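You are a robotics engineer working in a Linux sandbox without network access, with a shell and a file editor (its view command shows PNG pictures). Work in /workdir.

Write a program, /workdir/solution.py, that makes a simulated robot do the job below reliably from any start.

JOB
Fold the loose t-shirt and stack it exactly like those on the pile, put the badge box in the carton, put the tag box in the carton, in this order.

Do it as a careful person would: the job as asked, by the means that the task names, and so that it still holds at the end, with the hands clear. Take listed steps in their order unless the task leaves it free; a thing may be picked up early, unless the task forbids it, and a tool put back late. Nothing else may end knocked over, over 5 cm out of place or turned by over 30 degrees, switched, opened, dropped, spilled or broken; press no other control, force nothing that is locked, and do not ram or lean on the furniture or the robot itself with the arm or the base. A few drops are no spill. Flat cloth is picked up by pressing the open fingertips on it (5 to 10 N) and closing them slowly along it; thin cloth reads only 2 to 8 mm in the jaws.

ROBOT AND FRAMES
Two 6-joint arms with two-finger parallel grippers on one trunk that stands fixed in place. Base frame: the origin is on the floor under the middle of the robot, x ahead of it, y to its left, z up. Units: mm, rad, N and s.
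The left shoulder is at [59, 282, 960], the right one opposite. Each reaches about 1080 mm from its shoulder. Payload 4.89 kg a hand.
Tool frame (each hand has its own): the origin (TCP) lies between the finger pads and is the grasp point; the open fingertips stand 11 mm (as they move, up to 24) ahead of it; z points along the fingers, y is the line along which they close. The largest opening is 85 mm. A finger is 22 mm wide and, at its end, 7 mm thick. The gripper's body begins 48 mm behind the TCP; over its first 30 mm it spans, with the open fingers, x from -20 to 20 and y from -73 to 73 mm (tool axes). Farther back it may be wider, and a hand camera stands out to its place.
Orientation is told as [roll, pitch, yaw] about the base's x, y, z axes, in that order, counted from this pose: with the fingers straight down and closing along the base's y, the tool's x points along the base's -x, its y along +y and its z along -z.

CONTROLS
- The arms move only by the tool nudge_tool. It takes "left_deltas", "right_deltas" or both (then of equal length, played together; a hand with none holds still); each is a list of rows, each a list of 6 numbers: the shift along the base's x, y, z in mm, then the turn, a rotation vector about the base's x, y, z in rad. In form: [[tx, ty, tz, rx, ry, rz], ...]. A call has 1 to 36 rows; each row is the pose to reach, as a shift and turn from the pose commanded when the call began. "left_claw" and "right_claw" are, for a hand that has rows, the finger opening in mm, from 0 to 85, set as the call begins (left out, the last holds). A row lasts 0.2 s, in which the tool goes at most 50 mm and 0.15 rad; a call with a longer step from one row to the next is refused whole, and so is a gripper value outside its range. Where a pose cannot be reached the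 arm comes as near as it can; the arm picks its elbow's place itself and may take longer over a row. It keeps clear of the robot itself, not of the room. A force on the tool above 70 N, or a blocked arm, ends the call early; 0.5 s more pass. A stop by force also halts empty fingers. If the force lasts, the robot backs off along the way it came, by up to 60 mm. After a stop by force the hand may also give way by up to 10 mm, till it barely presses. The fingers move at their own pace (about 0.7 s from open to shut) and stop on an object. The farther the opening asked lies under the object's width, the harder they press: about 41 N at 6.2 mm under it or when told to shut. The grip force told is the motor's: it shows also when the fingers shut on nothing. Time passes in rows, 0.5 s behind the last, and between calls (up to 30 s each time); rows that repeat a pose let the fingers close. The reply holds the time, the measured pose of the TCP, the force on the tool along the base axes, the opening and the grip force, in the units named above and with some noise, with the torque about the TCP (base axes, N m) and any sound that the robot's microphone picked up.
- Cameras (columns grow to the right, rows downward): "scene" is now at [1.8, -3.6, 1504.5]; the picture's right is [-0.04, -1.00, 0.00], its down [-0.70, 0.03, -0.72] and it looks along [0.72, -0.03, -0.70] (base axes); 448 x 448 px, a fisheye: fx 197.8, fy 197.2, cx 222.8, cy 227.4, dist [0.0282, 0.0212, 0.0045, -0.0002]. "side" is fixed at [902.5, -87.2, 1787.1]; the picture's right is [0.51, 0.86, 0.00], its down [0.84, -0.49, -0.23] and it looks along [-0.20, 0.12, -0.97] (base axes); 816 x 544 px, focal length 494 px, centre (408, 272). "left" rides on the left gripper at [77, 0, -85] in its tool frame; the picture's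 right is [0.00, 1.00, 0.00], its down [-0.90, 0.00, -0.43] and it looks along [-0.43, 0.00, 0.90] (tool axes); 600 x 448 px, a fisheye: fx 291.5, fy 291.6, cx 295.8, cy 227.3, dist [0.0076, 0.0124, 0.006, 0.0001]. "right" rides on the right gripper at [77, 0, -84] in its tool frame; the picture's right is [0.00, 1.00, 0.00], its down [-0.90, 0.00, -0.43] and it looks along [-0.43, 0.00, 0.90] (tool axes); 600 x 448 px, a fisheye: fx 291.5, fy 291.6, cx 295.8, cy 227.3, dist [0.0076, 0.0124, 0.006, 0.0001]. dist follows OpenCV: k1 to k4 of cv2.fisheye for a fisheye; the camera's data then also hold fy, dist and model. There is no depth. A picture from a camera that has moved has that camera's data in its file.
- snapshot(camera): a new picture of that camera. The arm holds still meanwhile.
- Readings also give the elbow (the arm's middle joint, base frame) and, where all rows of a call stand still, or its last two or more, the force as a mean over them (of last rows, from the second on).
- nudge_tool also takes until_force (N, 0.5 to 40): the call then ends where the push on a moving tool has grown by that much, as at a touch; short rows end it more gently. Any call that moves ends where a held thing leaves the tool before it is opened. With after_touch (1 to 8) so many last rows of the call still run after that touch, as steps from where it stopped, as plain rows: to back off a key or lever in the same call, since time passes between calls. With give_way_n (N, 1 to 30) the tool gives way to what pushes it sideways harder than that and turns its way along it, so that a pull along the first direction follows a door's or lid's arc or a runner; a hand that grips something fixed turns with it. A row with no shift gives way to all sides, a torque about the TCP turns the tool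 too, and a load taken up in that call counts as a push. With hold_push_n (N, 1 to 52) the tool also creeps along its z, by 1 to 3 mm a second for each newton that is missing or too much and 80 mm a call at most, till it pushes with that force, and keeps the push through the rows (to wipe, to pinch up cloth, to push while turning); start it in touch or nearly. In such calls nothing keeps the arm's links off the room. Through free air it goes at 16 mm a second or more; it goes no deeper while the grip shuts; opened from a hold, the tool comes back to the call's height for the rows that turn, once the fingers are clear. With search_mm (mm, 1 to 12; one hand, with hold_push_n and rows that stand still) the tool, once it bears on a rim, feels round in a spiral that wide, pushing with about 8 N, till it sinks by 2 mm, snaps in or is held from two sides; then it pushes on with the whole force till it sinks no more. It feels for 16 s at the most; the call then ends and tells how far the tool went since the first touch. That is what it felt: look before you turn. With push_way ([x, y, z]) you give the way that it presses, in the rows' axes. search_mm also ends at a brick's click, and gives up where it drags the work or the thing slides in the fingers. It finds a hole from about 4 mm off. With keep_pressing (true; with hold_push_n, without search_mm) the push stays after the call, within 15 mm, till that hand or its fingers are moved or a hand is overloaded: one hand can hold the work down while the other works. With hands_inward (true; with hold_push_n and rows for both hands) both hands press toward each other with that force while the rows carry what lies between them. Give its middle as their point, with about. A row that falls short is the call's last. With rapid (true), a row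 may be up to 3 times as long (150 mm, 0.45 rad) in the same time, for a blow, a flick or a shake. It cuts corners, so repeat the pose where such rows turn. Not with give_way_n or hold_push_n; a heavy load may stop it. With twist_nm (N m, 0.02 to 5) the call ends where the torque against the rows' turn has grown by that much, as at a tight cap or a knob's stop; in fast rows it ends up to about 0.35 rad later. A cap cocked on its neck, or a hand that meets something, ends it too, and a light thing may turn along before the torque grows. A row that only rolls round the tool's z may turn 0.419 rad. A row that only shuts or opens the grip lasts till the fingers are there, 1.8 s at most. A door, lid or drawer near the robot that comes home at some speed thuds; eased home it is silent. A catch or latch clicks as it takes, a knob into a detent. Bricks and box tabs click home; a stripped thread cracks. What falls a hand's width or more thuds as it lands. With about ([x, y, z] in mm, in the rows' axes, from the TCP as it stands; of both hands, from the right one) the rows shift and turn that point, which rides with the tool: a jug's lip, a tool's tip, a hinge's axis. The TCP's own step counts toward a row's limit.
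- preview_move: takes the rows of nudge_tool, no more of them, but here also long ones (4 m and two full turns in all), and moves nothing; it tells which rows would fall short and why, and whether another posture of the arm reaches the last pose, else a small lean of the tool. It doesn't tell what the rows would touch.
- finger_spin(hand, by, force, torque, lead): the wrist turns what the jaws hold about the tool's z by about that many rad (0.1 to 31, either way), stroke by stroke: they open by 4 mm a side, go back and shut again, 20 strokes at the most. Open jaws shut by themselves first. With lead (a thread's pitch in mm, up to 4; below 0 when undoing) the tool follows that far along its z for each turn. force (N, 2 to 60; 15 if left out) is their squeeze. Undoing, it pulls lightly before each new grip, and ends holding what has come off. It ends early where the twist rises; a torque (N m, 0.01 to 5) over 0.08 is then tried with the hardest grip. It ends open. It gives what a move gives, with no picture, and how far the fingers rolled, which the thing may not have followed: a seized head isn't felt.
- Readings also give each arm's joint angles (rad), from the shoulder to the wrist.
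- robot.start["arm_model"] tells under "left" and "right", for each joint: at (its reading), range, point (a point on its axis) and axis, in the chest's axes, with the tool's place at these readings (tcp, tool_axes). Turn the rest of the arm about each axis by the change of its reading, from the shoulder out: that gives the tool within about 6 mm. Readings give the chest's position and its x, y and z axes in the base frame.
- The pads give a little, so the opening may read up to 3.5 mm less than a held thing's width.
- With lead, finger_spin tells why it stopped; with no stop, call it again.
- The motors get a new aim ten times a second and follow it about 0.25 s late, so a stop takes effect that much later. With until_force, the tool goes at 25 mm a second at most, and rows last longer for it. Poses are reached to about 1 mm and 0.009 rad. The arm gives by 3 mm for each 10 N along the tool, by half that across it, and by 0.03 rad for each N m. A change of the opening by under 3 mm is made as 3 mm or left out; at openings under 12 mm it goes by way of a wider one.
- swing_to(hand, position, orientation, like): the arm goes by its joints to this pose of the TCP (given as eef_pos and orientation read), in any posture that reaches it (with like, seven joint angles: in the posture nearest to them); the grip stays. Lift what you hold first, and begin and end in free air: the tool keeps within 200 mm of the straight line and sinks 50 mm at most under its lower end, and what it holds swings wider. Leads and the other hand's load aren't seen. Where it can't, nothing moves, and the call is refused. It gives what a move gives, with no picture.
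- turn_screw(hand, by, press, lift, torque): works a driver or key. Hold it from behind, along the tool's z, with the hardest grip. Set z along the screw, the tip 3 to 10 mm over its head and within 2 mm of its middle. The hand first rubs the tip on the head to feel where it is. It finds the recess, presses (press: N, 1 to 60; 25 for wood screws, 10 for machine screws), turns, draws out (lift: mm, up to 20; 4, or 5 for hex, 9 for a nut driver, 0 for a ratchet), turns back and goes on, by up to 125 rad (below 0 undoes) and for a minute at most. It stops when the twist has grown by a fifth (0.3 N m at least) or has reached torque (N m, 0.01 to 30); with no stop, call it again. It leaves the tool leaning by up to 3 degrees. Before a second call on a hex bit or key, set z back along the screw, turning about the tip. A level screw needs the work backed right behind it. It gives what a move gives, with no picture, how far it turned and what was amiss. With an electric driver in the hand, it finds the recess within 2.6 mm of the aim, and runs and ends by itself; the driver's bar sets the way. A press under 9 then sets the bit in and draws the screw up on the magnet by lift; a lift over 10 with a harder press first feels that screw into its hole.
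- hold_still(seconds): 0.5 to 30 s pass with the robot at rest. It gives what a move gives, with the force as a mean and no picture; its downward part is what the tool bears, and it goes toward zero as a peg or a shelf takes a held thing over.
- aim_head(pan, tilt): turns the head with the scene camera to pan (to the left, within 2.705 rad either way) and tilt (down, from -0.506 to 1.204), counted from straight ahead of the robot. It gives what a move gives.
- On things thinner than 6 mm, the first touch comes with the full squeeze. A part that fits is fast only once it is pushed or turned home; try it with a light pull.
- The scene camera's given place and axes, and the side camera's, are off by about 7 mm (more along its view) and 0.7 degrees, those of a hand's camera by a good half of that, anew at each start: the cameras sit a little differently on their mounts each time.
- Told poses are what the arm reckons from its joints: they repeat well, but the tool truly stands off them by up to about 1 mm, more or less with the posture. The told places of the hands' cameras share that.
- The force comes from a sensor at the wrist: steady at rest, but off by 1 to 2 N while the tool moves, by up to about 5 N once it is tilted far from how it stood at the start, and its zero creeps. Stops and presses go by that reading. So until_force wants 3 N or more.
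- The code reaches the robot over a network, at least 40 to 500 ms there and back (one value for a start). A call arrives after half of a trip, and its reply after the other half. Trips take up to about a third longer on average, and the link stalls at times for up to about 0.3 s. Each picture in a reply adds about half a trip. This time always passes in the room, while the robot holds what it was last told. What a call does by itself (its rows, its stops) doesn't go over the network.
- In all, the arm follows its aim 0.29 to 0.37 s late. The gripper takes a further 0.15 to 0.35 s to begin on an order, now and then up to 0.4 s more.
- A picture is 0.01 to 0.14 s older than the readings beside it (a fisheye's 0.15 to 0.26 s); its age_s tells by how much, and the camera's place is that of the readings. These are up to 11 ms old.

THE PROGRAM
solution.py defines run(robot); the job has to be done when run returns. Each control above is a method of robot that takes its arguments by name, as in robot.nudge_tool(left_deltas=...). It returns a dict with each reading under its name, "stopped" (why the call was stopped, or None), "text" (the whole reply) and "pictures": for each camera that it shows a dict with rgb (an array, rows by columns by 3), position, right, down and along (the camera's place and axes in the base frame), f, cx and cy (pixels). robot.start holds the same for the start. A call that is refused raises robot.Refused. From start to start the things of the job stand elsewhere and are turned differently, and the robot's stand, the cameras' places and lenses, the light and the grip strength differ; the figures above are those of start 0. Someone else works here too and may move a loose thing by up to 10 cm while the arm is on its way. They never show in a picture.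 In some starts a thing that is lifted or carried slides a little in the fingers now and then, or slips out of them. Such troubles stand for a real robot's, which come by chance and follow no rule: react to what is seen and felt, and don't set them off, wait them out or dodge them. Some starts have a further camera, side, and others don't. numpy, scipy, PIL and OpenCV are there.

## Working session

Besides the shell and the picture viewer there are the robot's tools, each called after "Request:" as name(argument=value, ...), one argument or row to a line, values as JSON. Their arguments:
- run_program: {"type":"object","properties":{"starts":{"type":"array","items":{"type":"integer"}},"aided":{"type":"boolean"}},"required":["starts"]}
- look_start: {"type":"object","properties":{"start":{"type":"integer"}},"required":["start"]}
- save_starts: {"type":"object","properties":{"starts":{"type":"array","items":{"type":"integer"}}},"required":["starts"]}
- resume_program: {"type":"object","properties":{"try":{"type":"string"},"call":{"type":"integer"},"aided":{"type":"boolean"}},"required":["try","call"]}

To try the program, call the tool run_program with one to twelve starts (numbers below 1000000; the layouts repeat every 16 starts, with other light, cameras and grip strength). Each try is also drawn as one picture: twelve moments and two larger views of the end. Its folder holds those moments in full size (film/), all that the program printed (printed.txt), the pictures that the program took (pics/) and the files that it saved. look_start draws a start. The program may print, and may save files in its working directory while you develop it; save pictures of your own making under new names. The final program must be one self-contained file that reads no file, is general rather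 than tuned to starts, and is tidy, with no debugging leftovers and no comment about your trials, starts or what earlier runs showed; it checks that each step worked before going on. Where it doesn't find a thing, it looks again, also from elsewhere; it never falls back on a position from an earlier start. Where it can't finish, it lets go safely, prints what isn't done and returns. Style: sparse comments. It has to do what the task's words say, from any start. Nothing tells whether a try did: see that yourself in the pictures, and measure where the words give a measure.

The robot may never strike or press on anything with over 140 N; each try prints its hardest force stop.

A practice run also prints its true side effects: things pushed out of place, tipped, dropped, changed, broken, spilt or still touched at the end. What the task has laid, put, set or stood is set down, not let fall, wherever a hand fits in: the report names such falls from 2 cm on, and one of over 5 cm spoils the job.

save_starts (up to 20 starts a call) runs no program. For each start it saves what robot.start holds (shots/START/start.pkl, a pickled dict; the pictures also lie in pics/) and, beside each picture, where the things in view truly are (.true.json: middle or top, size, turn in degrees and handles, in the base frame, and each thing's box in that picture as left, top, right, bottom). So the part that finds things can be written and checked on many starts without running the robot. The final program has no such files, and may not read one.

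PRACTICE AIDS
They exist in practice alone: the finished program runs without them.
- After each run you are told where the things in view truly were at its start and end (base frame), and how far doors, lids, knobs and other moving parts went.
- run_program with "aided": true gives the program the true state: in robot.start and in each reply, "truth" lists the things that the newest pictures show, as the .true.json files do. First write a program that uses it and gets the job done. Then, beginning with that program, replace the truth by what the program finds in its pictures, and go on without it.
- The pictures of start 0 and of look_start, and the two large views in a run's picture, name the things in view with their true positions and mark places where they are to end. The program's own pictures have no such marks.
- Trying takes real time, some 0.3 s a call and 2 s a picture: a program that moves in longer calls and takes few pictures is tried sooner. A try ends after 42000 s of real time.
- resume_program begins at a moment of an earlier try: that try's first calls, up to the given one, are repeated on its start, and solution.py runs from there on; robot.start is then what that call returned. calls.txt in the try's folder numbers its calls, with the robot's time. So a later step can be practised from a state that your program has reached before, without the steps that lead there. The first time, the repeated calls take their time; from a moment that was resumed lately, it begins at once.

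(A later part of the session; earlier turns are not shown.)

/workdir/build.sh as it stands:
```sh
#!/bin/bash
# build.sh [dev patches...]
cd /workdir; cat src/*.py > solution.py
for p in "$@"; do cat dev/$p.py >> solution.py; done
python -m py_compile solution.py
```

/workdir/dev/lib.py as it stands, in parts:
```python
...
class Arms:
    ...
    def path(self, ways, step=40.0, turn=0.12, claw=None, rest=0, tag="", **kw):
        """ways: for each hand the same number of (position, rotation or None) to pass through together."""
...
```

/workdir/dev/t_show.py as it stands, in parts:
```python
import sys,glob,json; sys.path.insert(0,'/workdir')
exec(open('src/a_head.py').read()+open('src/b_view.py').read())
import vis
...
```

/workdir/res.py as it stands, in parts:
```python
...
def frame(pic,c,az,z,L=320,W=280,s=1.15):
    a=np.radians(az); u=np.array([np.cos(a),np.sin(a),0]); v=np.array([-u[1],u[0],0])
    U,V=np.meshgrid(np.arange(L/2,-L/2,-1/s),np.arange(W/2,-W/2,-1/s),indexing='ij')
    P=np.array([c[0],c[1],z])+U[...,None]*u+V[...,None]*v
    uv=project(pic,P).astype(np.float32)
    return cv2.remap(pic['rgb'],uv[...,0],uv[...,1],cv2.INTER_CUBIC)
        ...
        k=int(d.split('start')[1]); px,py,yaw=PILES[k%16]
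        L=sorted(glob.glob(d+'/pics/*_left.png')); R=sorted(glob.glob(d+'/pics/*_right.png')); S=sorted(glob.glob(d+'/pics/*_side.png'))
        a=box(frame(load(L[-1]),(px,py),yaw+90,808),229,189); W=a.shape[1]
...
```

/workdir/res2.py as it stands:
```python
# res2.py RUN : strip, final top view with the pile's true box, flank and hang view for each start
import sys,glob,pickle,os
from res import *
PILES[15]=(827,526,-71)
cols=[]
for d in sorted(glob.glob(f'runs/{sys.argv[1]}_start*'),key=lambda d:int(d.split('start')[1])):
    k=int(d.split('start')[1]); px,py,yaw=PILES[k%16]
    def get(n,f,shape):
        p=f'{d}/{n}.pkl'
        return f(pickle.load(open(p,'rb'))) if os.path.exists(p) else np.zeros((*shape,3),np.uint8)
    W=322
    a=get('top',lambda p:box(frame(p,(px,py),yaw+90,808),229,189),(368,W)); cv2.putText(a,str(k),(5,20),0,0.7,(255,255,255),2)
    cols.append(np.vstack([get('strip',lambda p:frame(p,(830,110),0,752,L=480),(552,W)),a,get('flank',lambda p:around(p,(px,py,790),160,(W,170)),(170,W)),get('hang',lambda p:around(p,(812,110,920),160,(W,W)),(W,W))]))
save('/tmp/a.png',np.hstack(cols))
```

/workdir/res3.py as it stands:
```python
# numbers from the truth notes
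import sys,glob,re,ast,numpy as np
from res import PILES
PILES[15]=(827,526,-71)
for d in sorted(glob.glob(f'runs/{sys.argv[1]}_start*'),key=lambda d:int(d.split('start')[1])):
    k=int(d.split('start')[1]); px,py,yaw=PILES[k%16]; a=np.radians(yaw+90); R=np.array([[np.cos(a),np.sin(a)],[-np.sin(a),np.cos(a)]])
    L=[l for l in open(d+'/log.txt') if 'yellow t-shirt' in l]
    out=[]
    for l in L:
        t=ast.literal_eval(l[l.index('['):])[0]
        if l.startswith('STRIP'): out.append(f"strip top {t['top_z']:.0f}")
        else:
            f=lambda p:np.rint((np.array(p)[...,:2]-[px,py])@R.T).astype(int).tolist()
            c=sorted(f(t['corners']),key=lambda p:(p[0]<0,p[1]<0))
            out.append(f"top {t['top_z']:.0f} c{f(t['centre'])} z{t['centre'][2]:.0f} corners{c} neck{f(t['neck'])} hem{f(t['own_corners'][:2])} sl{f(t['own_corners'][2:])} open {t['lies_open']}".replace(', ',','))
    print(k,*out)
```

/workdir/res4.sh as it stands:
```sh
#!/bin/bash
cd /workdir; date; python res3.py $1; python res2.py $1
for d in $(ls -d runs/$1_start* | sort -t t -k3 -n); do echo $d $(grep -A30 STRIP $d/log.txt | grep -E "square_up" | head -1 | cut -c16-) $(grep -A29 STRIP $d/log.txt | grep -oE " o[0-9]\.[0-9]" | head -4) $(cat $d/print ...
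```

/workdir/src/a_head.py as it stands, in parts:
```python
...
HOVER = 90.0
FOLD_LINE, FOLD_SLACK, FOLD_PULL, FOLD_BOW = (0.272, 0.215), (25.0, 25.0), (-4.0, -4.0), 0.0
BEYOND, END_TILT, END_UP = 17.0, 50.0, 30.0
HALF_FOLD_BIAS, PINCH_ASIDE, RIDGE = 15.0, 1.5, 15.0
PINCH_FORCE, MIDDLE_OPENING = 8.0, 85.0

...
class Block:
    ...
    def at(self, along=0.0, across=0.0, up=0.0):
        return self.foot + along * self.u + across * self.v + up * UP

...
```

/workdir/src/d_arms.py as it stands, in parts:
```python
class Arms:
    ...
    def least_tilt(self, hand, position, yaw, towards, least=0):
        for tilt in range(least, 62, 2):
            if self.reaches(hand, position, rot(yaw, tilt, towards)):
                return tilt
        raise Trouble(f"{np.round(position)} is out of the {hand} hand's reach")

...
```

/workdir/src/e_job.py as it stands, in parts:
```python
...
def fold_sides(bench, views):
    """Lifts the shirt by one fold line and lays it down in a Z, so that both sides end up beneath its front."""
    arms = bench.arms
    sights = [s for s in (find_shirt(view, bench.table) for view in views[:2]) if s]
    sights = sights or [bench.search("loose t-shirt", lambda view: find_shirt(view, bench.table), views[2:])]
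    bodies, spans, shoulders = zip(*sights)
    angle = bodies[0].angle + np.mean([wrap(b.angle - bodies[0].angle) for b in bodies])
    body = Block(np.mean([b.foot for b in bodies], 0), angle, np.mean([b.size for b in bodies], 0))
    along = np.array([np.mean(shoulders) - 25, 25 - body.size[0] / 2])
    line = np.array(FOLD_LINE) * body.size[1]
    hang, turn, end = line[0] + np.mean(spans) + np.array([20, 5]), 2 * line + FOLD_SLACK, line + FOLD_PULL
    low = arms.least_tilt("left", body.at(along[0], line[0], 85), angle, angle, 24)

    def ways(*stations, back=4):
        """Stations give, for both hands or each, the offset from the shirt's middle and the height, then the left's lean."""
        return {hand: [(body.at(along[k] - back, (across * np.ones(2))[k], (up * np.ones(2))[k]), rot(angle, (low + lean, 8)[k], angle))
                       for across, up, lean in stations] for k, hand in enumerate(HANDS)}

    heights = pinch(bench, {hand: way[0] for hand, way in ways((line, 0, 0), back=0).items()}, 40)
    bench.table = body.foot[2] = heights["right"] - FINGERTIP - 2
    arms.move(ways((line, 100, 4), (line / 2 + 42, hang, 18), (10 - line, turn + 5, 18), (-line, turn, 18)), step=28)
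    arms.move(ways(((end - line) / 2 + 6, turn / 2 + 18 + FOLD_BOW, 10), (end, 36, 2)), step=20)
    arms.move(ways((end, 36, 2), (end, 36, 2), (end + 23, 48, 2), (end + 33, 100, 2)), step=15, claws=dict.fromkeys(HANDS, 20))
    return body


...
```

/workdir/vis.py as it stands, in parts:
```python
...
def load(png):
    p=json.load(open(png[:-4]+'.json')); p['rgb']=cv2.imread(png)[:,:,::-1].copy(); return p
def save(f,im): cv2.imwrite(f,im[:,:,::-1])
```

View /tmp/a.png

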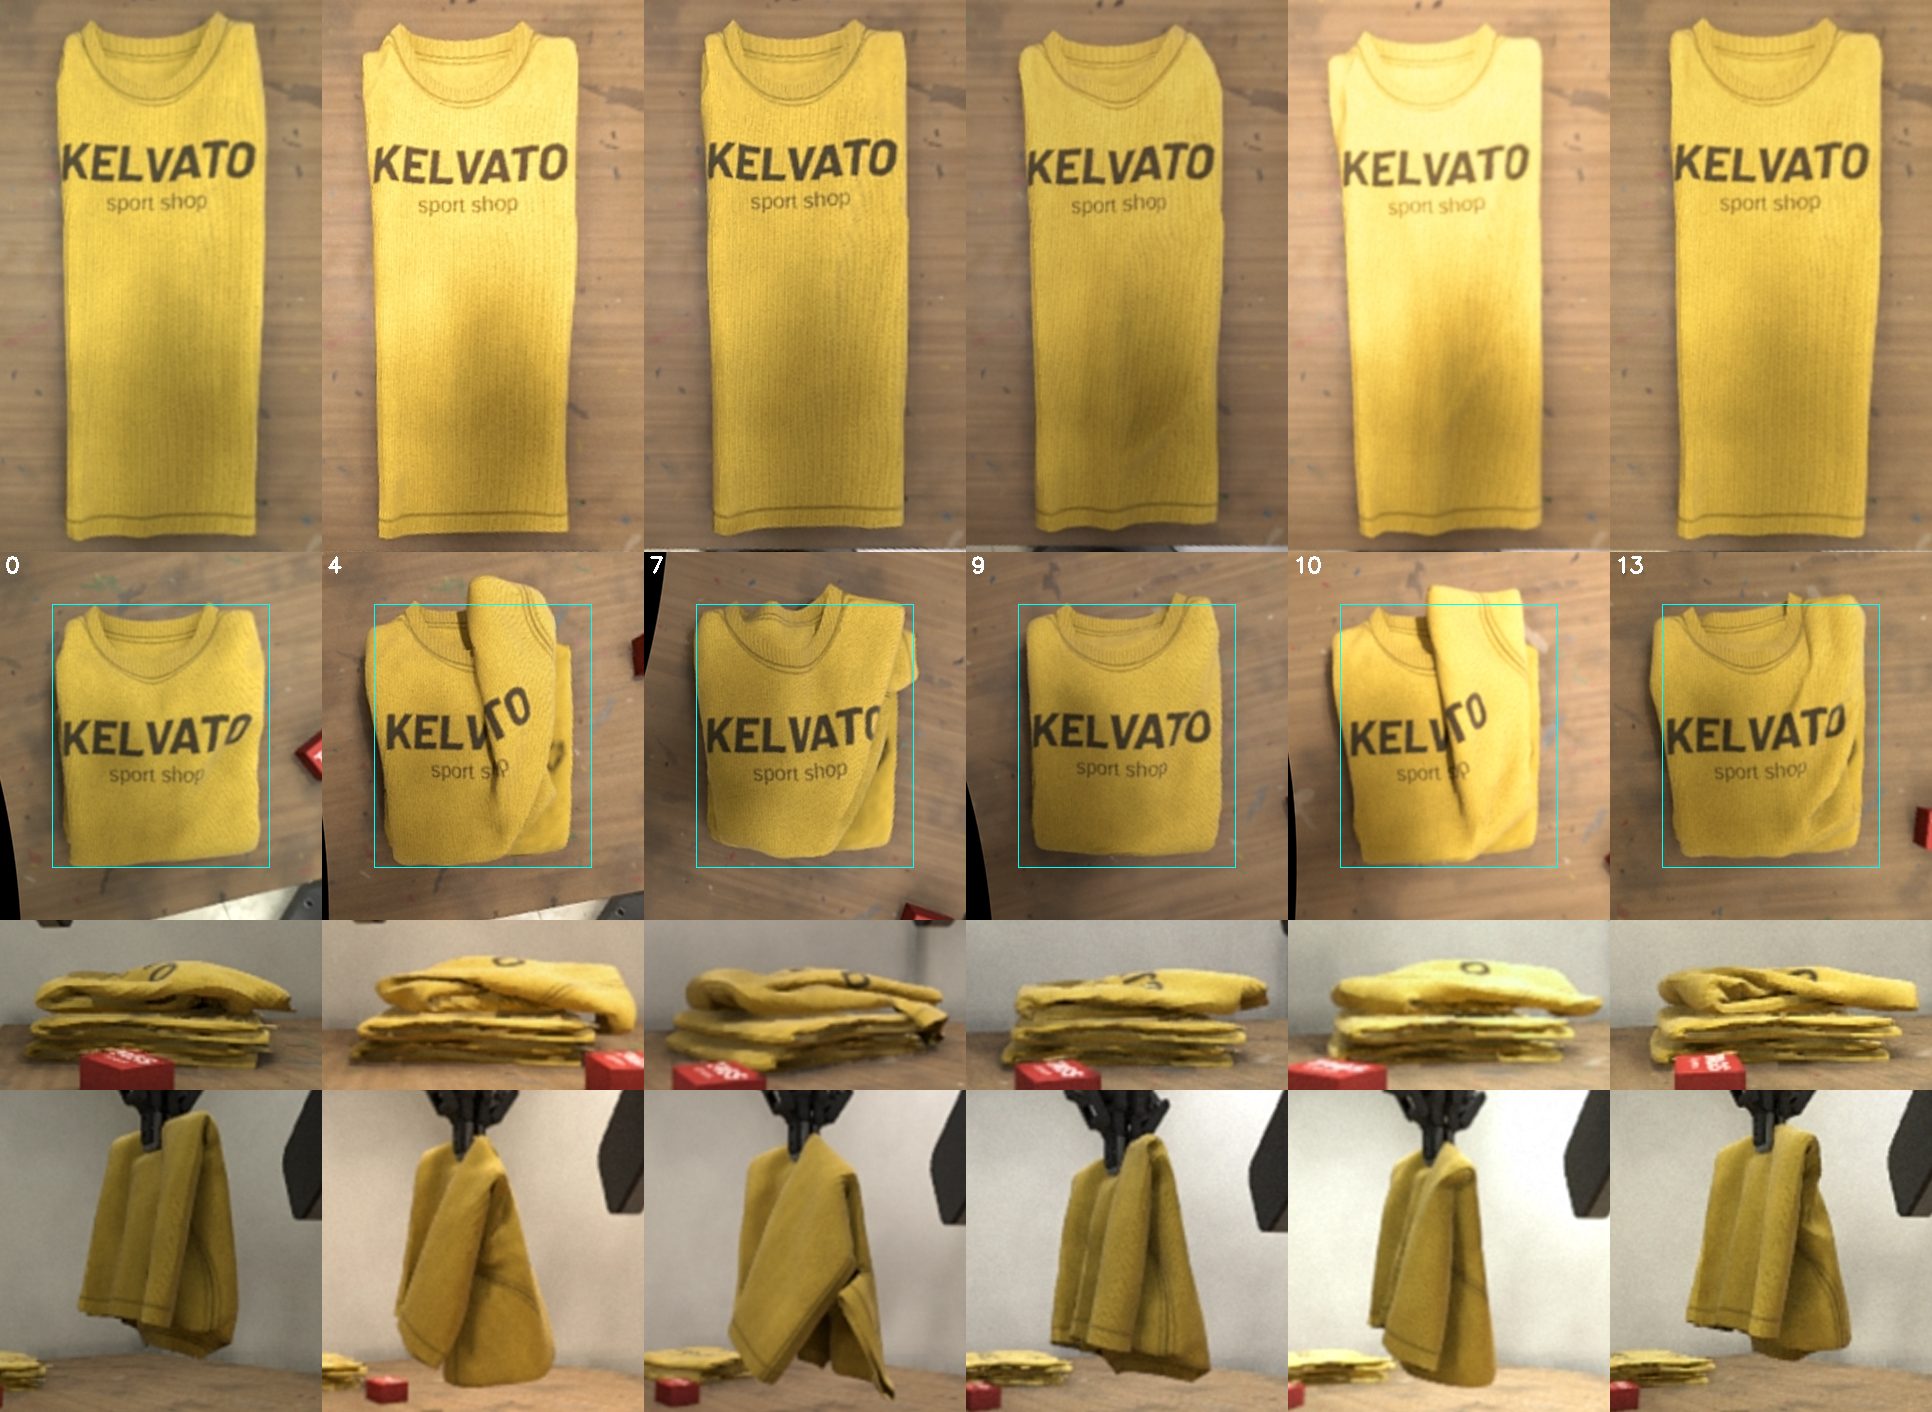

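```bash
cd /workdir
cat > dev/v014.py <<'EOF'


BASE = dict(FOLD_LINE=(.268, .2), FOLD_SLACK=(23, 22), FOLD_PULL=(2, 0), FOLD_BOW=5, MIDDLE_OPENING=65, PINCH_FORCE=9, BEYOND=45, PINCH_ASIDE=2, RIDGE=9)
VAR = {
    5: dict(),
    6: dict(END_TILT=30, RIDGE=15),
    11: dict(MIDDLE_OPENING=75, RIDGE=12),
    15: dict(MIDDLE_OPENING=75, END_TILT=30, RIDGE=18),
    1: dict(MIDDLE_OPENING=85, RIDGE=15),
    3: dict(MIDDLE_OPENING=85, END_TILT=30, RIDGE=21),
}
EOF
./build.sh log watch var v014 shirt_only; for k in 32 36 41; do echo == $k; sed -n '/check_stack/,$p' runs/010_start$k/log.txt | grep -v yellow | cut -c1-130 | sed 's/F\[[^]]*\]//g' | head -150 | grep -E ">|!" | head -70; done
```

```text
== 32
   > check_stack None
   > find_carton B([949.3, -254.2, 745.4],16.3,[170.0, 130.0, 45.0])
   > find_carton B([948.5, -259.6, 745.4],15.2,[170.0, 130.0, 45.0])
   > find_box None
   > find_box None
   > find_box B([780.4, -133.0, 745.4],77.5,[52.0, 38.0, 26.0])
   > choose G(right,q0,t12,yaw78,w38.0)
   > find_box B([779.4, -135.5, 745.4],78.6,[52.0, 38.0, 26.0])
   > find_box B([731.0, -185.5, 745.4],75.4,[52.0, 38.0, 26.0])
   > take False
   > find_box B([730.9, -185.0, 745.4],75.4,[52.0, 38.0, 26.0])
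   > choose G(right,q0,t12,yaw75,w38.0)
   > find_box B([729.7, -186.5, 745.4],75.6,[52.0, 38.0, 26.0])
   > find_box B([729.1, -187.8, 745.4],75.9,[52.0, 38.0, 26.0])
   > take True
   > find_box B([970.8, -252.1, 810.4],15.1,[52.0, 38.0, 26.0])
   > find_carton None
   > find_carton B([954.3, -257.9, 745.4],15.4,[170.0, 130.0, 45.0])
   > find_box None
[ 144.7  1438] touch_down r:[977.0, -252.4, 780.9]  o37.7 g12.8 ! stopped in row 14 (right hand): the force on th
   > bring True
   > find_box B([980.1, -250.2, 745.4],15.0,[52.0, 38.0, 26.0])
   > find_carton B([951.5, -258.8, 745.4],15.3,[170.0, 130.0, 45.0])
   > find_box B([980.8, -250.9, 745.4],15.6,[52.0, 38.0, 26.0])
   > find_carton B([949.7, -259.3, 745.4],15.2,[170.0, 130.0, 45.0])
   > find_box B([981.2, -250.7, 745.4],15.5,[52.0, 38.0, 26.0])
   > find_box None
   > find_box B([712.9, 330.5, 745.4],114.9,[52.0, 38.0, 26.0])
   > choose G(left,q3,t0,yaw25,w52.0)
   > find_box B([710.5, 330.8, 745.4],114.8,[52.0, 38.0, 26.0])
   > find_box B([709.6, 330.6, 745.4],115.0,[52.0, 38.0, 26.0])
   > take True
[ 179.8  1505] touch_down l:[721.5, 47.7, 774.3]  o51.6 g12.2 ! stopped in row 6 (left hand): the force on the to
   > bring True
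   > find_box B([722.6, 47.2, 745.4],89.3,[52.0, 38.0, 26.0])
   > choose G(right,q3,t0,yaw-1,w52.0)
   > find_box B([723.1, 48.5, 745.4],90.7,[52.0, 38.0, 26.0])
   > find_box B([722.4, 48.8, 745.4],90.6,[52.0, 38.0, 26.0])
   > take True
   > find_box B([918.3, -265.5, 810.4],104.1,[52.0, 38.0, 26.0])
   > find_carton None
   > find_carton B([952.7, -258.4, 745.4],16.0,[170.0, 130.0, 45.0])
   > find_box None
[ 217.4  1595] touch_down r:[920.5, -266.8, 778.2]  o51.6 g13.0 ! stopped in row 14 (right hand): the force on the
   > bring True
   > find_box B([922.2, -265.6, 745.4],15.1,[26.0, 52.0, 38.0])
   > find_carton B([951.2, -259.5, 745.4],15.4,[170.0, 130.0, 45.0])
   > find_box B([924.5, -265.4, 745.4],103.9,[52.0, 38.0, 26.0])
== 36
   > check_stack None
   > find_carton B([889.3, -327.6, 744.1],30.4,[170.0, 130.0, 45.0])
   > find_carton B([883.1, -337.7, 744.1],30.8,[170.0, 130.0, 45.0])
   > find_box None
   > find_box None
   > find_box B([723.8, -141.3, 744.1],80.7,[52.0, 38.0, 26.0])
   > choose G(right,q0,t0,yaw81,w38.0)
   > find_box B([723.7, -143.8, 744.1],82.1,[52.0, 38.0, 26.0])
   > find_box B([723.7, -145.5, 744.1],82.2,[52.0, 38.0, 26.0])
   > take True
   > find_box B([907.6, -323.1, 809.1],31.5,[52.0, 38.0, 26.0])
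   > find_carton None
   > find_carton B([890.4, -333.1, 744.1],30.6,[170.0, 130.0, 45.0])
   > find_box None
[ 141.2  1450] touch_down r:[908.7, -323.4, 776.9]  o37.7 g10.0 ! stopped in row 14 (right hand): the force on the
   > bring True
   > find_box B([912.3, -320.6, 744.1],31.4,[52.0, 38.0, 26.0])
   > find_carton B([891.4, -333.3, 744.1],30.6,[170.0, 130.0, 45.0])
   > find_box B([912.7, -320.4, 744.1],31.7,[52.0, 38.0, 26.0])
   > find_carton B([884.2, -337.4, 744.1],30.7,[170.0, 130.0, 45.0])
   > find_box B([912.7, -320.3, 744.1],31.5,[52.0, 38.0, 26.0])
   > find_box None
   > find_box B([822.8, 316.9, 744.1],83.7,[52.0, 38.0, 26.0])
   > choose G(left,q3,t0,yaw-6,w52.0)
   > find_box B([821.4, 315.8, 744.1],84.0,[52.0, 38.0, 26.0])
   > find_box B([821.6, 315.8, 744.1],83.8,[52.0, 38.0, 26.0])
   > take True
[ 176.9  1517] bring      l:[725.6, 62.9, 793.6]  o48.4 g0.0 ! stopped in row 11 (left hand): the held thing left
   > bring False
   > find_box B([761.6, 153.8, 744.1],87.9,[52.0, 38.0, 26.0])
   > choose G(right,q0,t12,yaw88,w38.0)
   > find_box B([761.9, 152.2, 744.1],87.3,[52.0, 38.0, 26.0])
   > find_box B([761.9, 150.5, 744.1],87.2,[52.0, 38.0, 26.0])
   > take True
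   > find_box B([850.4, -356.6, 809.1],31.5,[52.0, 38.0, 26.0])
   > find_carton B([884.0, -333.9, 744.1],33.4,[170.0, 130.0, 45.0])
[ 211.7  1593] touch_down r:[852.7, -355.3, 777.5]  o37.7 g10.9 ! stopped in row 14 (right hand): the force on th
   > bring True
   > find_box None
   > find_box None
   > find_box None
   > find_box None
   > find_box B([857.7, -353.9, 744.1],32.7,[52.0, 38.0, 26.0])
   > find_carton B([891.1, -333.0, 744.1],30.4,[170.0, 130.0, 45.0])
   > find_box B([855.3, -353.1, 744.1],31.3,[52.0, 38.0, 26.0])
== 41
   > check_stack None
   > find_carton B([967.1, -306.2, 744.6],3.4,[170.0, 130.0, 45.0])
   > find_carton B([960.9, -295.4, 744.6],2.5,[170.0, 130.0, 45.0])
   > find_box None
   > find_box None
   > find_box B([776.6, -173.7, 744.6],105.3,[52.0, 38.0, 26.0])
   > choose G(right,q2,t12,yaw-75,w38.0)
   > find_box B([774.2, -162.2, 744.6],106.0,[52.0, 38.0, 26.0])
   > find_box B([774.1, -162.7, 744.6],105.9,[52.0, 38.0, 26.0])
   > take True
   > find_box B([991.9, -292.3, 809.6],3.0,[52.0, 38.0, 26.0])
   > find_carton None
   > find_carton B([926.4, -296.9, 744.6],2.5,[170.0, 130.0, 45.0])
   > find_box None
   > find_box B([956.8, -293.8, 809.6],3.5,[52.0, 38.0, 26.0])
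   > find_carton None
   > find_carton B([959.3, -295.3, 744.6],2.6,[170.0, 130.0, 45.0])
   > find_box None
   > find_box B([995.8, -291.8, 809.6],3.1,[52.0, 38.0, 26.0])
   > find_carton None
   > find_carton B([947.0, -296.1, 744.6],2.5,[170.0, 130.0, 45.0])
   > find_box None
   > find_box B([983.4, -292.3, 809.6],3.2,[52.0, 38.0, 26.0])
   > find_carton None
   > find_carton B([959.3, -295.1, 744.6],2.7,[170.0, 130.0, 45.0])
   > find_box None
[ 150.0  1557] touch_down r:[718.1, 49.5, 774.2]  o37.6 g8.5 ! stopped in row 15 (right hand): the force on the 
   > bring True
   > find_box B([717.5, 51.2, 744.6],1.1,[52.0, 38.0, 26.0])
   > choose G(right,q0,t12,yaw1,w38.0)
   > find_box B([717.6, 51.0, 744.6],1.1,[52.0, 38.0, 26.0])
   > find_box B([718.1, 51.0, 744.6],0.8,[52.0, 38.0, 26.0])
   > take True
   > find_box B([989.8, -292.6, 809.6],3.1,[52.0, 38.0, 26.0])
   > find_carton None
   > find_carton B([925.3, -296.8, 744.6],2.6,[170.0, 130.0, 45.0])
   > find_box None
   > find_box B([962.0, -294.5, 809.6],3.2,[52.0, 38.0, 26.0])
   > find_carton None
   > find_carton B([957.6, -295.3, 744.6],2.7,[170.0, 130.0, 45.0])
   > find_box None
   > find_box B([987.9, -292.8, 809.6],3.1,[52.0, 38.0, 26.0])
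   > find_carton None
   > find_carton B([959.6, -295.4, 744.6],2.4,[170.0, 130.0, 45.0])
   > find_box None
[ 191.1  1683] touch_down r:[987.4, -294.6, 777.3]  o37.6 g8.7 ! stopped in row 14 (right hand): the force on th
   > bring True
   > find_box B([989.4, -293.2, 744.6],3.0,[52.0, 38.0, 26.0])
   > find_carton B([960.8, -295.1, 744.6],2.4,[170.0, 130.0, 45.0])
   > find_box B([988.9, -293.5, 744.6],3.6,[52.0, 38.0, 26.0])
   > find_carton B([960.5, -295.1, 744.6],2.6,[170.0, 130.0, 45.0])
   > find_box B([988.9, -293.3, 744.6],3.4,[52.0, 38.0, 26.0])
   > find_box None
   > find_box B([755.9, 324.8, 744.6],91.7,[52.0, 38.0, 26.0])
   > choose G(left,q3,t0,yaw2,w52.0)
   > find_box B([758.3, 324.6, 744.6],91.4,[52.0, 38.0, 26.0])
   > find_box B([759.4, 324.6, 744.6],91.2,[52.0, 38.0, 26.0])
   > take True
[ 223.1  1769] touch_down l:[718.6, 48.6, 773.3]  o51.7 g7.7 ! stopped in row 6 (left hand): the force on the too
   > bring True
   > find_box B([717.1, 48.3, 744.6],90.4,[52.0, 38.0, 26.0])
   > choose G(right,q3,t0,yaw0,w52.0)
   > find_box B([712.7, 51.7, 744.6],90.3,[52.0, 38.0, 26.0])
   > find_box B([713.6, 51.3, 744.6],89.8,[52.0, 38.0, 26.0])
   > take True
   > find_box B([918.3, -294.8, 809.6],92.2,[52.0, 38.0, 26.0])
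   > find_carton None
   > find_carton B([959.2, -294.6, 744.6],2.9,[170.0, 130.0, 45.0])
   > find_box None
[ 257.3  1864] touch_down r:[918.5, -296.9, 777.7]  o51.3 g9.0 ! stopped in row 14 (right hand): the force on the
```

Request:
run_program(
  starts=[1,3,5,6,11,15],
  aided=true,
)

```text
start 1: the program ran to its end; ended at 94 s after 42 calls; force stops 0; side effects: none; picture: runs/014_start1/film.png
truly, at the start (base frame, mm): yellow t-shirt middle [841.0, 99.0, 747.0], its own corners (two of the hem, then the upper outer ends) [[610.0, 265.0, 747.0], [610.0, -68.0, 747.0], [956.0, -154.0, 748.0], [956.0, 351.0, 748.0]], the middle of its top edge [1044.0, 99.0, 747.0], 100% lying open; badge box middle [713.0, -109.0, 758.0], turned -100.0 degrees; order carton top [953.0, -320.0, 749.0], turned -97.0 degrees; tag box middle [694.0, 301.0, 758.0], turned -111.0 degrees
truly, at the end (base frame, mm): yellow t-shirt middle [908.0, 502.0, 803.0], its own corners (two of the hem, then the upper outer ends) [[976.0, 480.0, 794.0], [976.0, 474.0, 800.0], [970.0, 509.0, 805.0], [952.0, 424.0, 806.0]], the middle of its top edge [1018.0, 478.0, 788.0], 26% lying open; badge box middle [713.0, -109.0, 758.0], turned -100.0 degrees; order carton top [953.0, -320.0, 749.0], turned -97.0 degrees; tag box middle [694.0, 301.0, 758.0], turned -111.0 degrees; folded yellow t-shirt middle [912.0, 499.0, 776.0], turned -106.0 degrees; folded yellow t-shirt middle [910.0, 502.0, 755.0], turned -108.0 degrees; carton middle [953.0, -320.0, 767.0], turned -97.0 degrees

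start 3: the program ran to its end; ended at 91 s after 42 calls; force stops 0; side effects: none; picture: runs/014_start3/film.png
truly, at the start (base frame, mm): yellow t-shirt middle [841.0, 99.0, 747.0], its own corners (two of the hem, then the upper outer ends) [[610.0, 265.0, 747.0], [610.0, -68.0, 747.0], [956.0, -154.0, 748.0], [956.0, 351.0, 748.0]], the middle of its top edge [1044.0, 99.0, 747.0], 100% lying open; badge box middle [742.0, -192.0, 758.0], turned -100.0 degrees; order carton top [882.0, -335.0, 749.0], turned -119.0 degrees; tag box middle [669.0, 331.0, 758.0], turned -75.0 degrees; carton middle [882.0, -335.0, 767.0], turned -119.0 degrees; folded yellow t-shirt middle [881.0, 532.0, 776.0], turned -106.0 degrees; folded yellow t-shirt middle [880.0, 536.0, 755.0], turned -109.0 degrees
truly, at the end (base frame, mm): yellow t-shirt middle [884.0, 532.0, 802.0], its own corners (two of the hem, then the upper outer ends) [[938.0, 520.0, 789.0], [943.0, 510.0, 794.0], [970.0, 542.0, 790.0], [934.0, 455.0, 811.0]], the middle of its top edge [995.0, 501.0, 781.0], 27% lying open; badge box middle [742.0, -192.0, 758.0], turned -100.0 degrees; order carton top [882.0, -335.0, 749.0], turned -119.0 degrees; tag box middle [669.0, 331.0, 758.0], turned -75.0 degrees; folded yellow t-shirt middle [881.0, 532.0, 776.0], turned -106.0 degrees; folded yellow t-shirt middle [880.0, 536.0, 755.0], turned -109.0 degrees; carton middle [882.0, -335.0, 767.0], turned -119.0 degrees

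start 5: the program ran to its end; ended at 99 s after 42 calls; force stops 0; side effects: none; picture: runs/014_start5/film.png
truly, at the start (base frame, mm): yellow t-shirt middle [841.0, 99.0, 747.0], its own corners (two of the hem, then the upper outer ends) [[610.0, 265.0, 747.0], [610.0, -68.0, 747.0], [956.0, -154.0, 748.0], [956.0, 351.0, 748.0]], the middle of its top edge [1044.0, 99.0, 747.0], 100% lying open; badge box middle [807.0, -151.0, 758.0], turned -84.0 degrees; order carton top [954.0, -313.0, 749.0], turned -110.0 degrees; tag box middle [722.0, 304.0, 758.0], turned -60.0 degrees; folded yellow t-shirt middle [770.0, 505.0, 776.0], turned -69.0 degrees; folded yellow t-shirt middle [768.0, 510.0, 755.0], turned -72.0 degrees
truly, at the end (base frame, mm): yellow t-shirt middle [769.0, 504.0, 803.0], its own corners (two of the hem, then the upper outer ends) [[829.0, 529.0, 788.0], [833.0, 525.0, 793.0], [826.0, 555.0, 803.0], [851.0, 465.0, 816.0]], the middle of its top edge [881.0, 537.0, 787.0], 27% lying open; badge box middle [807.0, -151.0, 758.0], turned -84.0 degrees; order carton top [954.0, -313.0, 749.0], turned -110.0 degrees; tag box middle [722.0, 304.0, 758.0], turned -60.0 degrees; folded yellow t-shirt middle [770.0, 505.0, 776.0], turned -69.0 degrees; folded yellow t-shirt middle [768.0, 510.0, 755.0], turned -72.0 degrees

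start 6: the program ran to its end; ended at 102 s after 42 calls; force stops 0; side effects: none; picture: runs/014_start6/film.png
truly, at the start (base frame, mm): yellow t-shirt middle [841.0, 99.0, 747.0], its own corners (two of the hem, then the upper outer ends) [[610.0, 265.0, 747.0], [610.0, -68.0, 747.0], [956.0, -154.0, 748.0], [956.0, 351.0, 748.0]], the middle of its top edge [1044.0, 99.0, 747.0], 100% lying open; badge box middle [801.0, -201.0, 758.0], turned -69.0 degrees; order carton top [965.0, -288.0, 749.0], turned -54.0 degrees; tag box middle [846.0, 347.0, 758.0], turned -110.0 degrees; folded yellow t-shirt middle [800.0, 522.0, 776.0], turned -87.0 degrees; folded yellow t-shirt middle [800.0, 527.0, 755.0], turned -89.0 degrees
truly, at the end (base frame, mm): yellow t-shirt middle [794.0, 520.0, 804.0], its own corners (two of the hem, then the upper outer ends) [[849.0, 526.0, 801.0], [851.0, 530.0, 808.0], [859.0, 554.0, 801.0], [849.0, 453.0, 816.0]], the middle of its top edge [900.0, 522.0, 788.0], 25% lying open; badge box middle [801.0, -201.0, 758.0], turned -69.0 degrees; order carton top [965.0, -288.0, 749.0], turned -54.0 degrees; tag box middle [846.0, 347.0, 758.0], turned -110.0 degrees; folded yellow t-shirt middle [800.0, 522.0, 776.0], turned -87.0 degrees; folded yellow t-shirt middle [800.0, 527.0, 755.0], turned -89.0 degrees

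start 11: the program ran to its end; ended at 87 s after 42 calls; force stops 0; side effects: none; picture: runs/014_start11/film.png
truly, at the start (base frame, mm): yellow t-shirt middle [841.0, 99.0, 747.0], its own corners (two of the hem, then the upper outer ends) [[610.0, 265.0, 747.0], [610.0, -68.0, 747.0], [956.0, -154.0, 748.0], [956.0, 351.0, 748.0]], the middle of its top edge [1044.0, 99.0, 747.0], 100% lying open; badge box middle [761.0, -112.0, 758.0], turned -86.0 degrees; order carton top [946.0, -258.0, 749.0], turned -93.0 degrees; tag box middle [710.0, 345.0, 758.0], turned -109.0 degrees; folded yellow t-shirt middle [816.0, 511.0, 776.0], turned -85.0 degrees; folded yellow t-shirt middle [816.0, 517.0, 755.0], turned -88.0 degrees; carton middle [946.0, -258.0, 767.0], turned -93.0 degrees
truly, at the end (base frame, mm): yellow t-shirt middle [813.0, 513.0, 802.0], its own corners (two of the hem, then the upper outer ends) [[876.0, 520.0, 792.0], [879.0, 527.0, 804.0], [881.0, 543.0, 803.0], [888.0, 468.0, 806.0]], the middle of its top edge [927.0, 527.0, 788.0], 27% lying open; badge box middle [761.0, -112.0, 758.0], turned -86.0 degrees; order carton top [946.0, -258.0, 749.0], turned -93.0 degrees; tag box middle [710.0, 345.0, 758.0], turned -109.0 degrees; folded yellow t-shirt middle [816.0, 511.0, 776.0], turned -85.0 degrees; folded yellow t-shirt middle [816.0, 517.0, 755.0], turned -88.0 degrees

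start 15: the program ran to its end; ended at 99 s after 42 calls; force stops 0; side effects: none; picture: runs/014_start15/film.png
truly, at the start (base frame, mm): yellow t-shirt middle [841.0, 99.0, 747.0], its own corners (two of the hem, then the upper outer ends) [[610.0, 265.0, 747.0], [610.0, -68.0, 747.0], [956.0, -154.0, 748.0], [956.0, 351.0, 748.0]], the middle of its top edge [1044.0, 99.0, 747.0], 100% lying open; badge box middle [850.0, -162.0, 758.0], turned -92.0 degrees; order carton top [871.0, -343.0, 749.0], turned -75.0 degrees; tag box middle [682.0, 312.0, 758.0], turned -71.0 degrees; carton middle [871.0, -343.0, 767.0], turned -75.0 degrees
truly, at the end (base frame, mm): yellow t-shirt middle [827.0, 530.0, 803.0], its own corners (two of the hem, then the upper outer ends) [[883.0, 549.0, 793.0], [891.0, 545.0, 802.0], [893.0, 569.0, 792.0], [908.0, 506.0, 810.0]], the middle of its top edge [931.0, 572.0, 788.0], 28% lying open; badge box middle [850.0, -162.0, 758.0], turned -92.0 degrees; order carton top [871.0, -343.0, 749.0], turned -75.0 degrees; tag box middle [682.0, 312.0, 758.0], turned -71.0 degrees; folded yellow t-shirt middle [827.0, 526.0, 776.0], turned -71.0 degrees; folded yellow t-shirt middle [825.0, 532.0, 755.0], turned -74.0 degrees; carton middle [871.0, -343.0, 767.0], turned -75.0 degrees
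```

```bash
cd /workdir && ./res4.sh 014
```

```text
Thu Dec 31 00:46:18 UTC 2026
1 strip top 767 top 824 c[-5,2] z803 corners[[108,92],[111,-79],[-109,68],[-103,-77]] neck[108,9] hem[[67,-1],[68,-6]] sl[[53,26],[59,-61]] open 0.26
3 strip top 771 top 827 c[3,1] z802 corners[[113,93],[111,-78],[-97,76],[-93,-77]] neck[118,2] hem[[58,4],[66,-4]] sl[[83,34],[72,-59]] open 0.27
5 strip top 772 top 827 c[-1,-1] z803 corners[[112,86],[113,-82],[-100,82],[-101,-83]] neck[115,-10] hem[[64,1],[66,-4]] sl[[70,27],[61,-66]] open 0.27
6 strip top 774 top 832 c[-6,-2] z804 corners[[107,81],[104,-78],[-102,79],[-102,-83]] neck[100,-5] hem[[49,1],[51,5]] sl[[61,29],[45,-71]] open 0.25
11 strip top 779 top 823 c[-3,2] z802 corners[[100,97],[95,-94],[-107,78],[-105,-81]] neck[112,6] hem[[61,4],[64,10]] sl[[68,26],[68,-49]] open 0.27
15 strip top 773 top 826 c[1,4] z803 corners[[107,102],[98,-102],[-98,84],[-100,-73]] neck[113,10] hem[[60,4],[67,-3]] sl[[76,19],[70,-45]] open 0.28
runs/014_start1 B([827.8, 113.4, 750.8],1.9,[442.0, 161.0, 0.0]) o7.7 o7.1 o7.1 o7.1
runs/014_start3 B([826.5, 106.3, 751.4],0.7,[439.0, 163.5, 0.0]) o6.8 o6.8 o6.8 o6.8
runs/014_start5 B([824.8, 110.0, 750.9],0.5,[444.0, 163.0, 0.0]) o8.0 o7.5 o7.5 o7.2
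runs/014_start6 B([826.9, 109.2, 751.8],0.8,[441.0, 163.0, 0.0]) o7.2 o6.8 o6.8 o6.8
runs/014_start11 B([824.7, 108.9, 750.5],0.3,[444.0, 166.0, 0.0]) o8.5 o8.1 o7.8 o7.0
runs/014_start15 B([828.0, 114.2, 750.2],1.3,[444.0, 169.0, 0.0]) o6.8 o6.8 o6.5 o6.5
```

View /tmp/a.png

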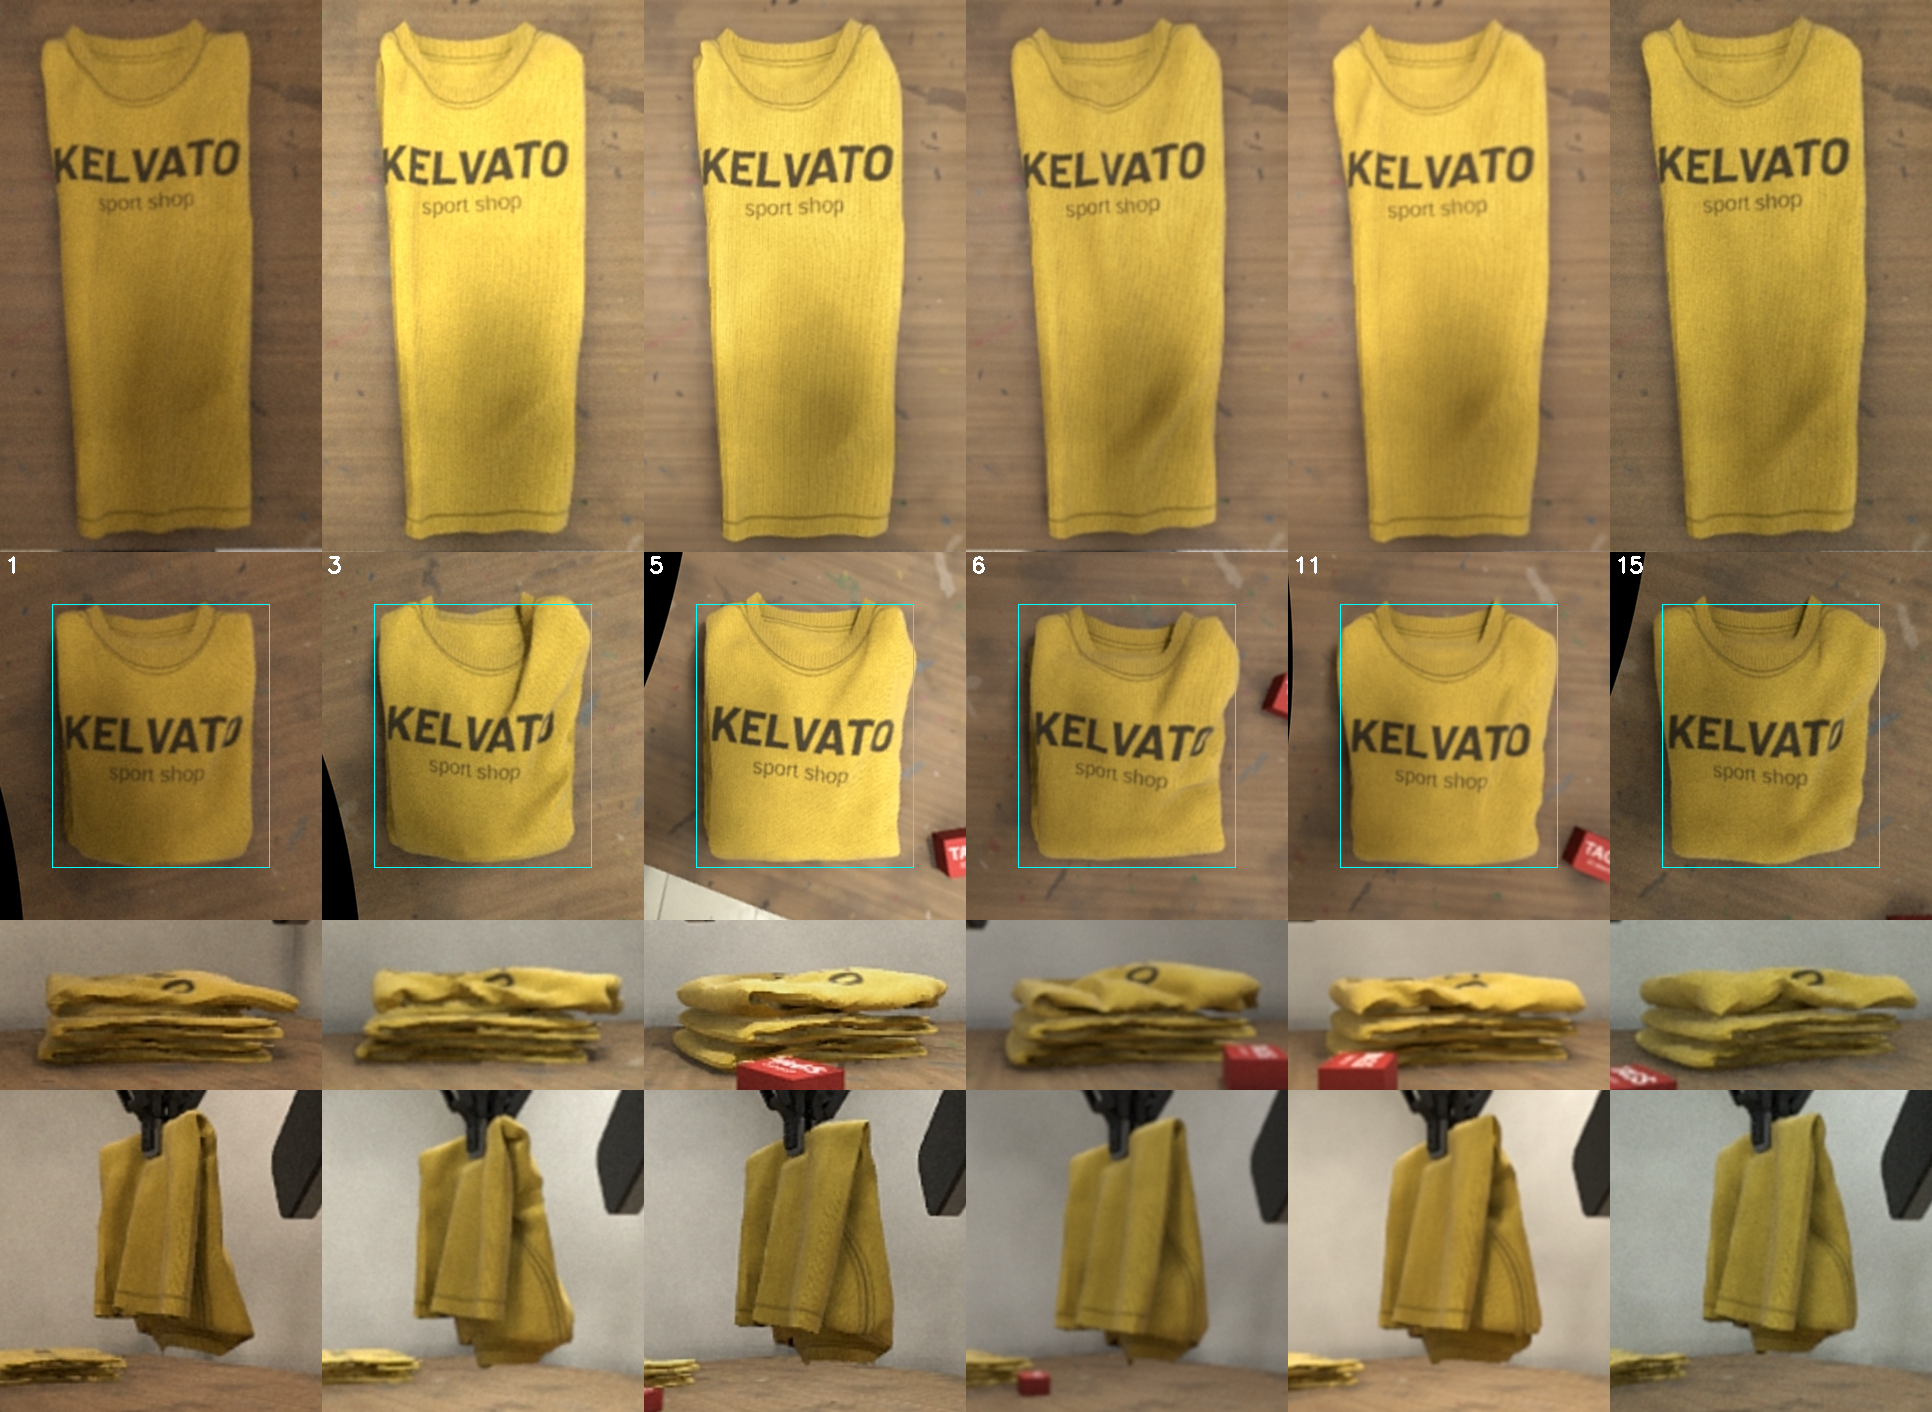

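```bash
cd /workdir
cat > strips.py <<'EOF'
import sys,glob,pickle,os
from res import *
ims=[]
for run in sys.argv[1:]:
  for d in sorted(glob.glob(f'runs/{run}_start*'),key=lambda d:int(d.split('start')[1])):
    if os.path.exists(d+'/strip.pkl'): p=pickle.load(open(d+'/strip.pkl','rb'))
    else:
        S=sorted(glob.glob(d+'/pics/*_side.png'))
        if len(S)<2: continue
        p=load(S[1])
    a=frame(p,(950,110),0,755,L=260,W=250,s=1.0).copy(); cv2.putText(a,d[5:].replace('_start','-'),(5,250),0,0.6,(255,255,255),2); ims.append(a)
while len(ims)%6: ims.append(ims[0]*0)
save('/tmp/a.png',np.vstack([np.hstack(ims[i:i+6]) for i in range(0,len(ims),6)]))
EOF
python strips.py 007 008
```

```text
(no output)
```

View /tmp/a.png

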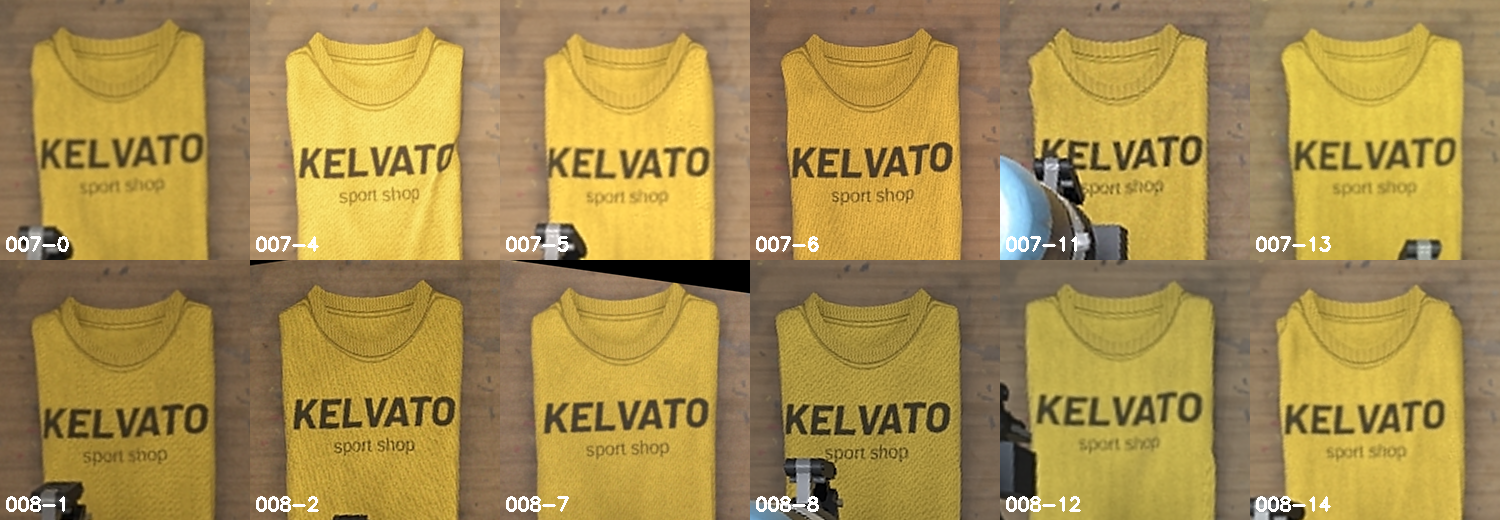

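```bash
cd /workdir && python - <<'EOF'
s=open('src/a_head.py').read()
s=s.replace('FOLD_LINE, FOLD_SLACK, FOLD_PULL, FOLD_BOW = (0.272, 0.215), (25.0, 25.0), (-4.0, -4.0), 0.0','LEFT_FOLD, RIGHT_FOLD, FOLD_PULL, FOLD_BOW = (0.263, 0.218), (0.275, 0.218), 0.0, 3.0')
s=s.replace('BEYOND, END_TILT, END_UP = 17.0, 50.0, 30.0','BEYOND, END_TILT, END_UP = 45.0, 50.0, 30.0')
s=s.replace('15.0, 1.5, 15.0','15.0, 0.0, 10.0').replace('= 8.0, 85.0','= 9.0, 70.0')
open('src/a_head.py','w').write(s)
s=open('src/e_job.py').read()
a=s.index('    line = np.array(FOLD_LINE)'); b=s.index('    low = arms.least_tilt("left", body.at(along[0]')
s=s[:a]+'''    line, crease = np.array([LEFT_FOLD, RIGHT_FOLD]) * body.size[1]
    hang, turn, end = line[0] + np.mean(spans) + np.array([20, 5]), line + crease + 25, line + FOLD_PULL
    flap = body.size[1] / 2 - crease
'''+s[b:]
s=s.replace('(line / 2 + 42, hang, 18), (10 - line, turn + 5, 18), (-line, turn, 18)), step=28)','(line, hang, 18), (1.1 * flap - crease, turn + flap, 18), (10 - crease, turn + 5, 18), (-crease, turn, 18)), step=28)')
s=s.replace('((end - line) / 2 + 6,','((end - crease) / 2 + 6,')
open('src/e_job.py','w').write(s)
EOF
cat > dev/v015.py <<'EOF'


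BASE = dict()
def F(l0, l1, r0, r1, **k): return dict(LEFT_FOLD=(l0 / 331, l1 / 331), RIGHT_FOLD=(r0 / 331, r1 / 331), **k)
VAR = {
    5: F(85, 78, 90, 76), 11: F(85, 78, 90, 76),
    6: F(87, 63, 91, 78, PINCH_ASIDE=-3), 3: F(87, 63, 91, 78, PINCH_ASIDE=-3),
    15: F(87, 72, 92, 68), 1: F(87, 72, 92, 68),
}
EOF
./build.sh log var v015 shirt_only; python dev/dry2.py 1; grep fold_s /tmp/log.txt | cut -c1-150; ./build.sh log watch var v015 shirt_only
```

```text
stopped the shirt does not lie on the pile
[  23.0     6] fold_sides l:[1003.6, 7.0, 947.7] F[0.0, 0.0, 0.0] o4 g0.1 r:[632.1, 31.1, 908.8] F[0.0, 0.0, 0.0] o4 g0.0  
[  26.5     6] fold_sides l:[1003.7, 185.7, 780.0] F[0.0, 0.0, 0.0] o4 g0.1 r:[632.2, 170.9, 780.0] F[0.0, 0.0, 0.0] o4 g0.0  
[  28.8     6] fold_sides l:[1003.7, 218.7, 844.0] F[0.0, 0.0, 0.0] o20.0 g0.1 r:[632.2, 203.9, 844.0] F[0.0, 0.0, 0.0] o20.0 g0.0  
```

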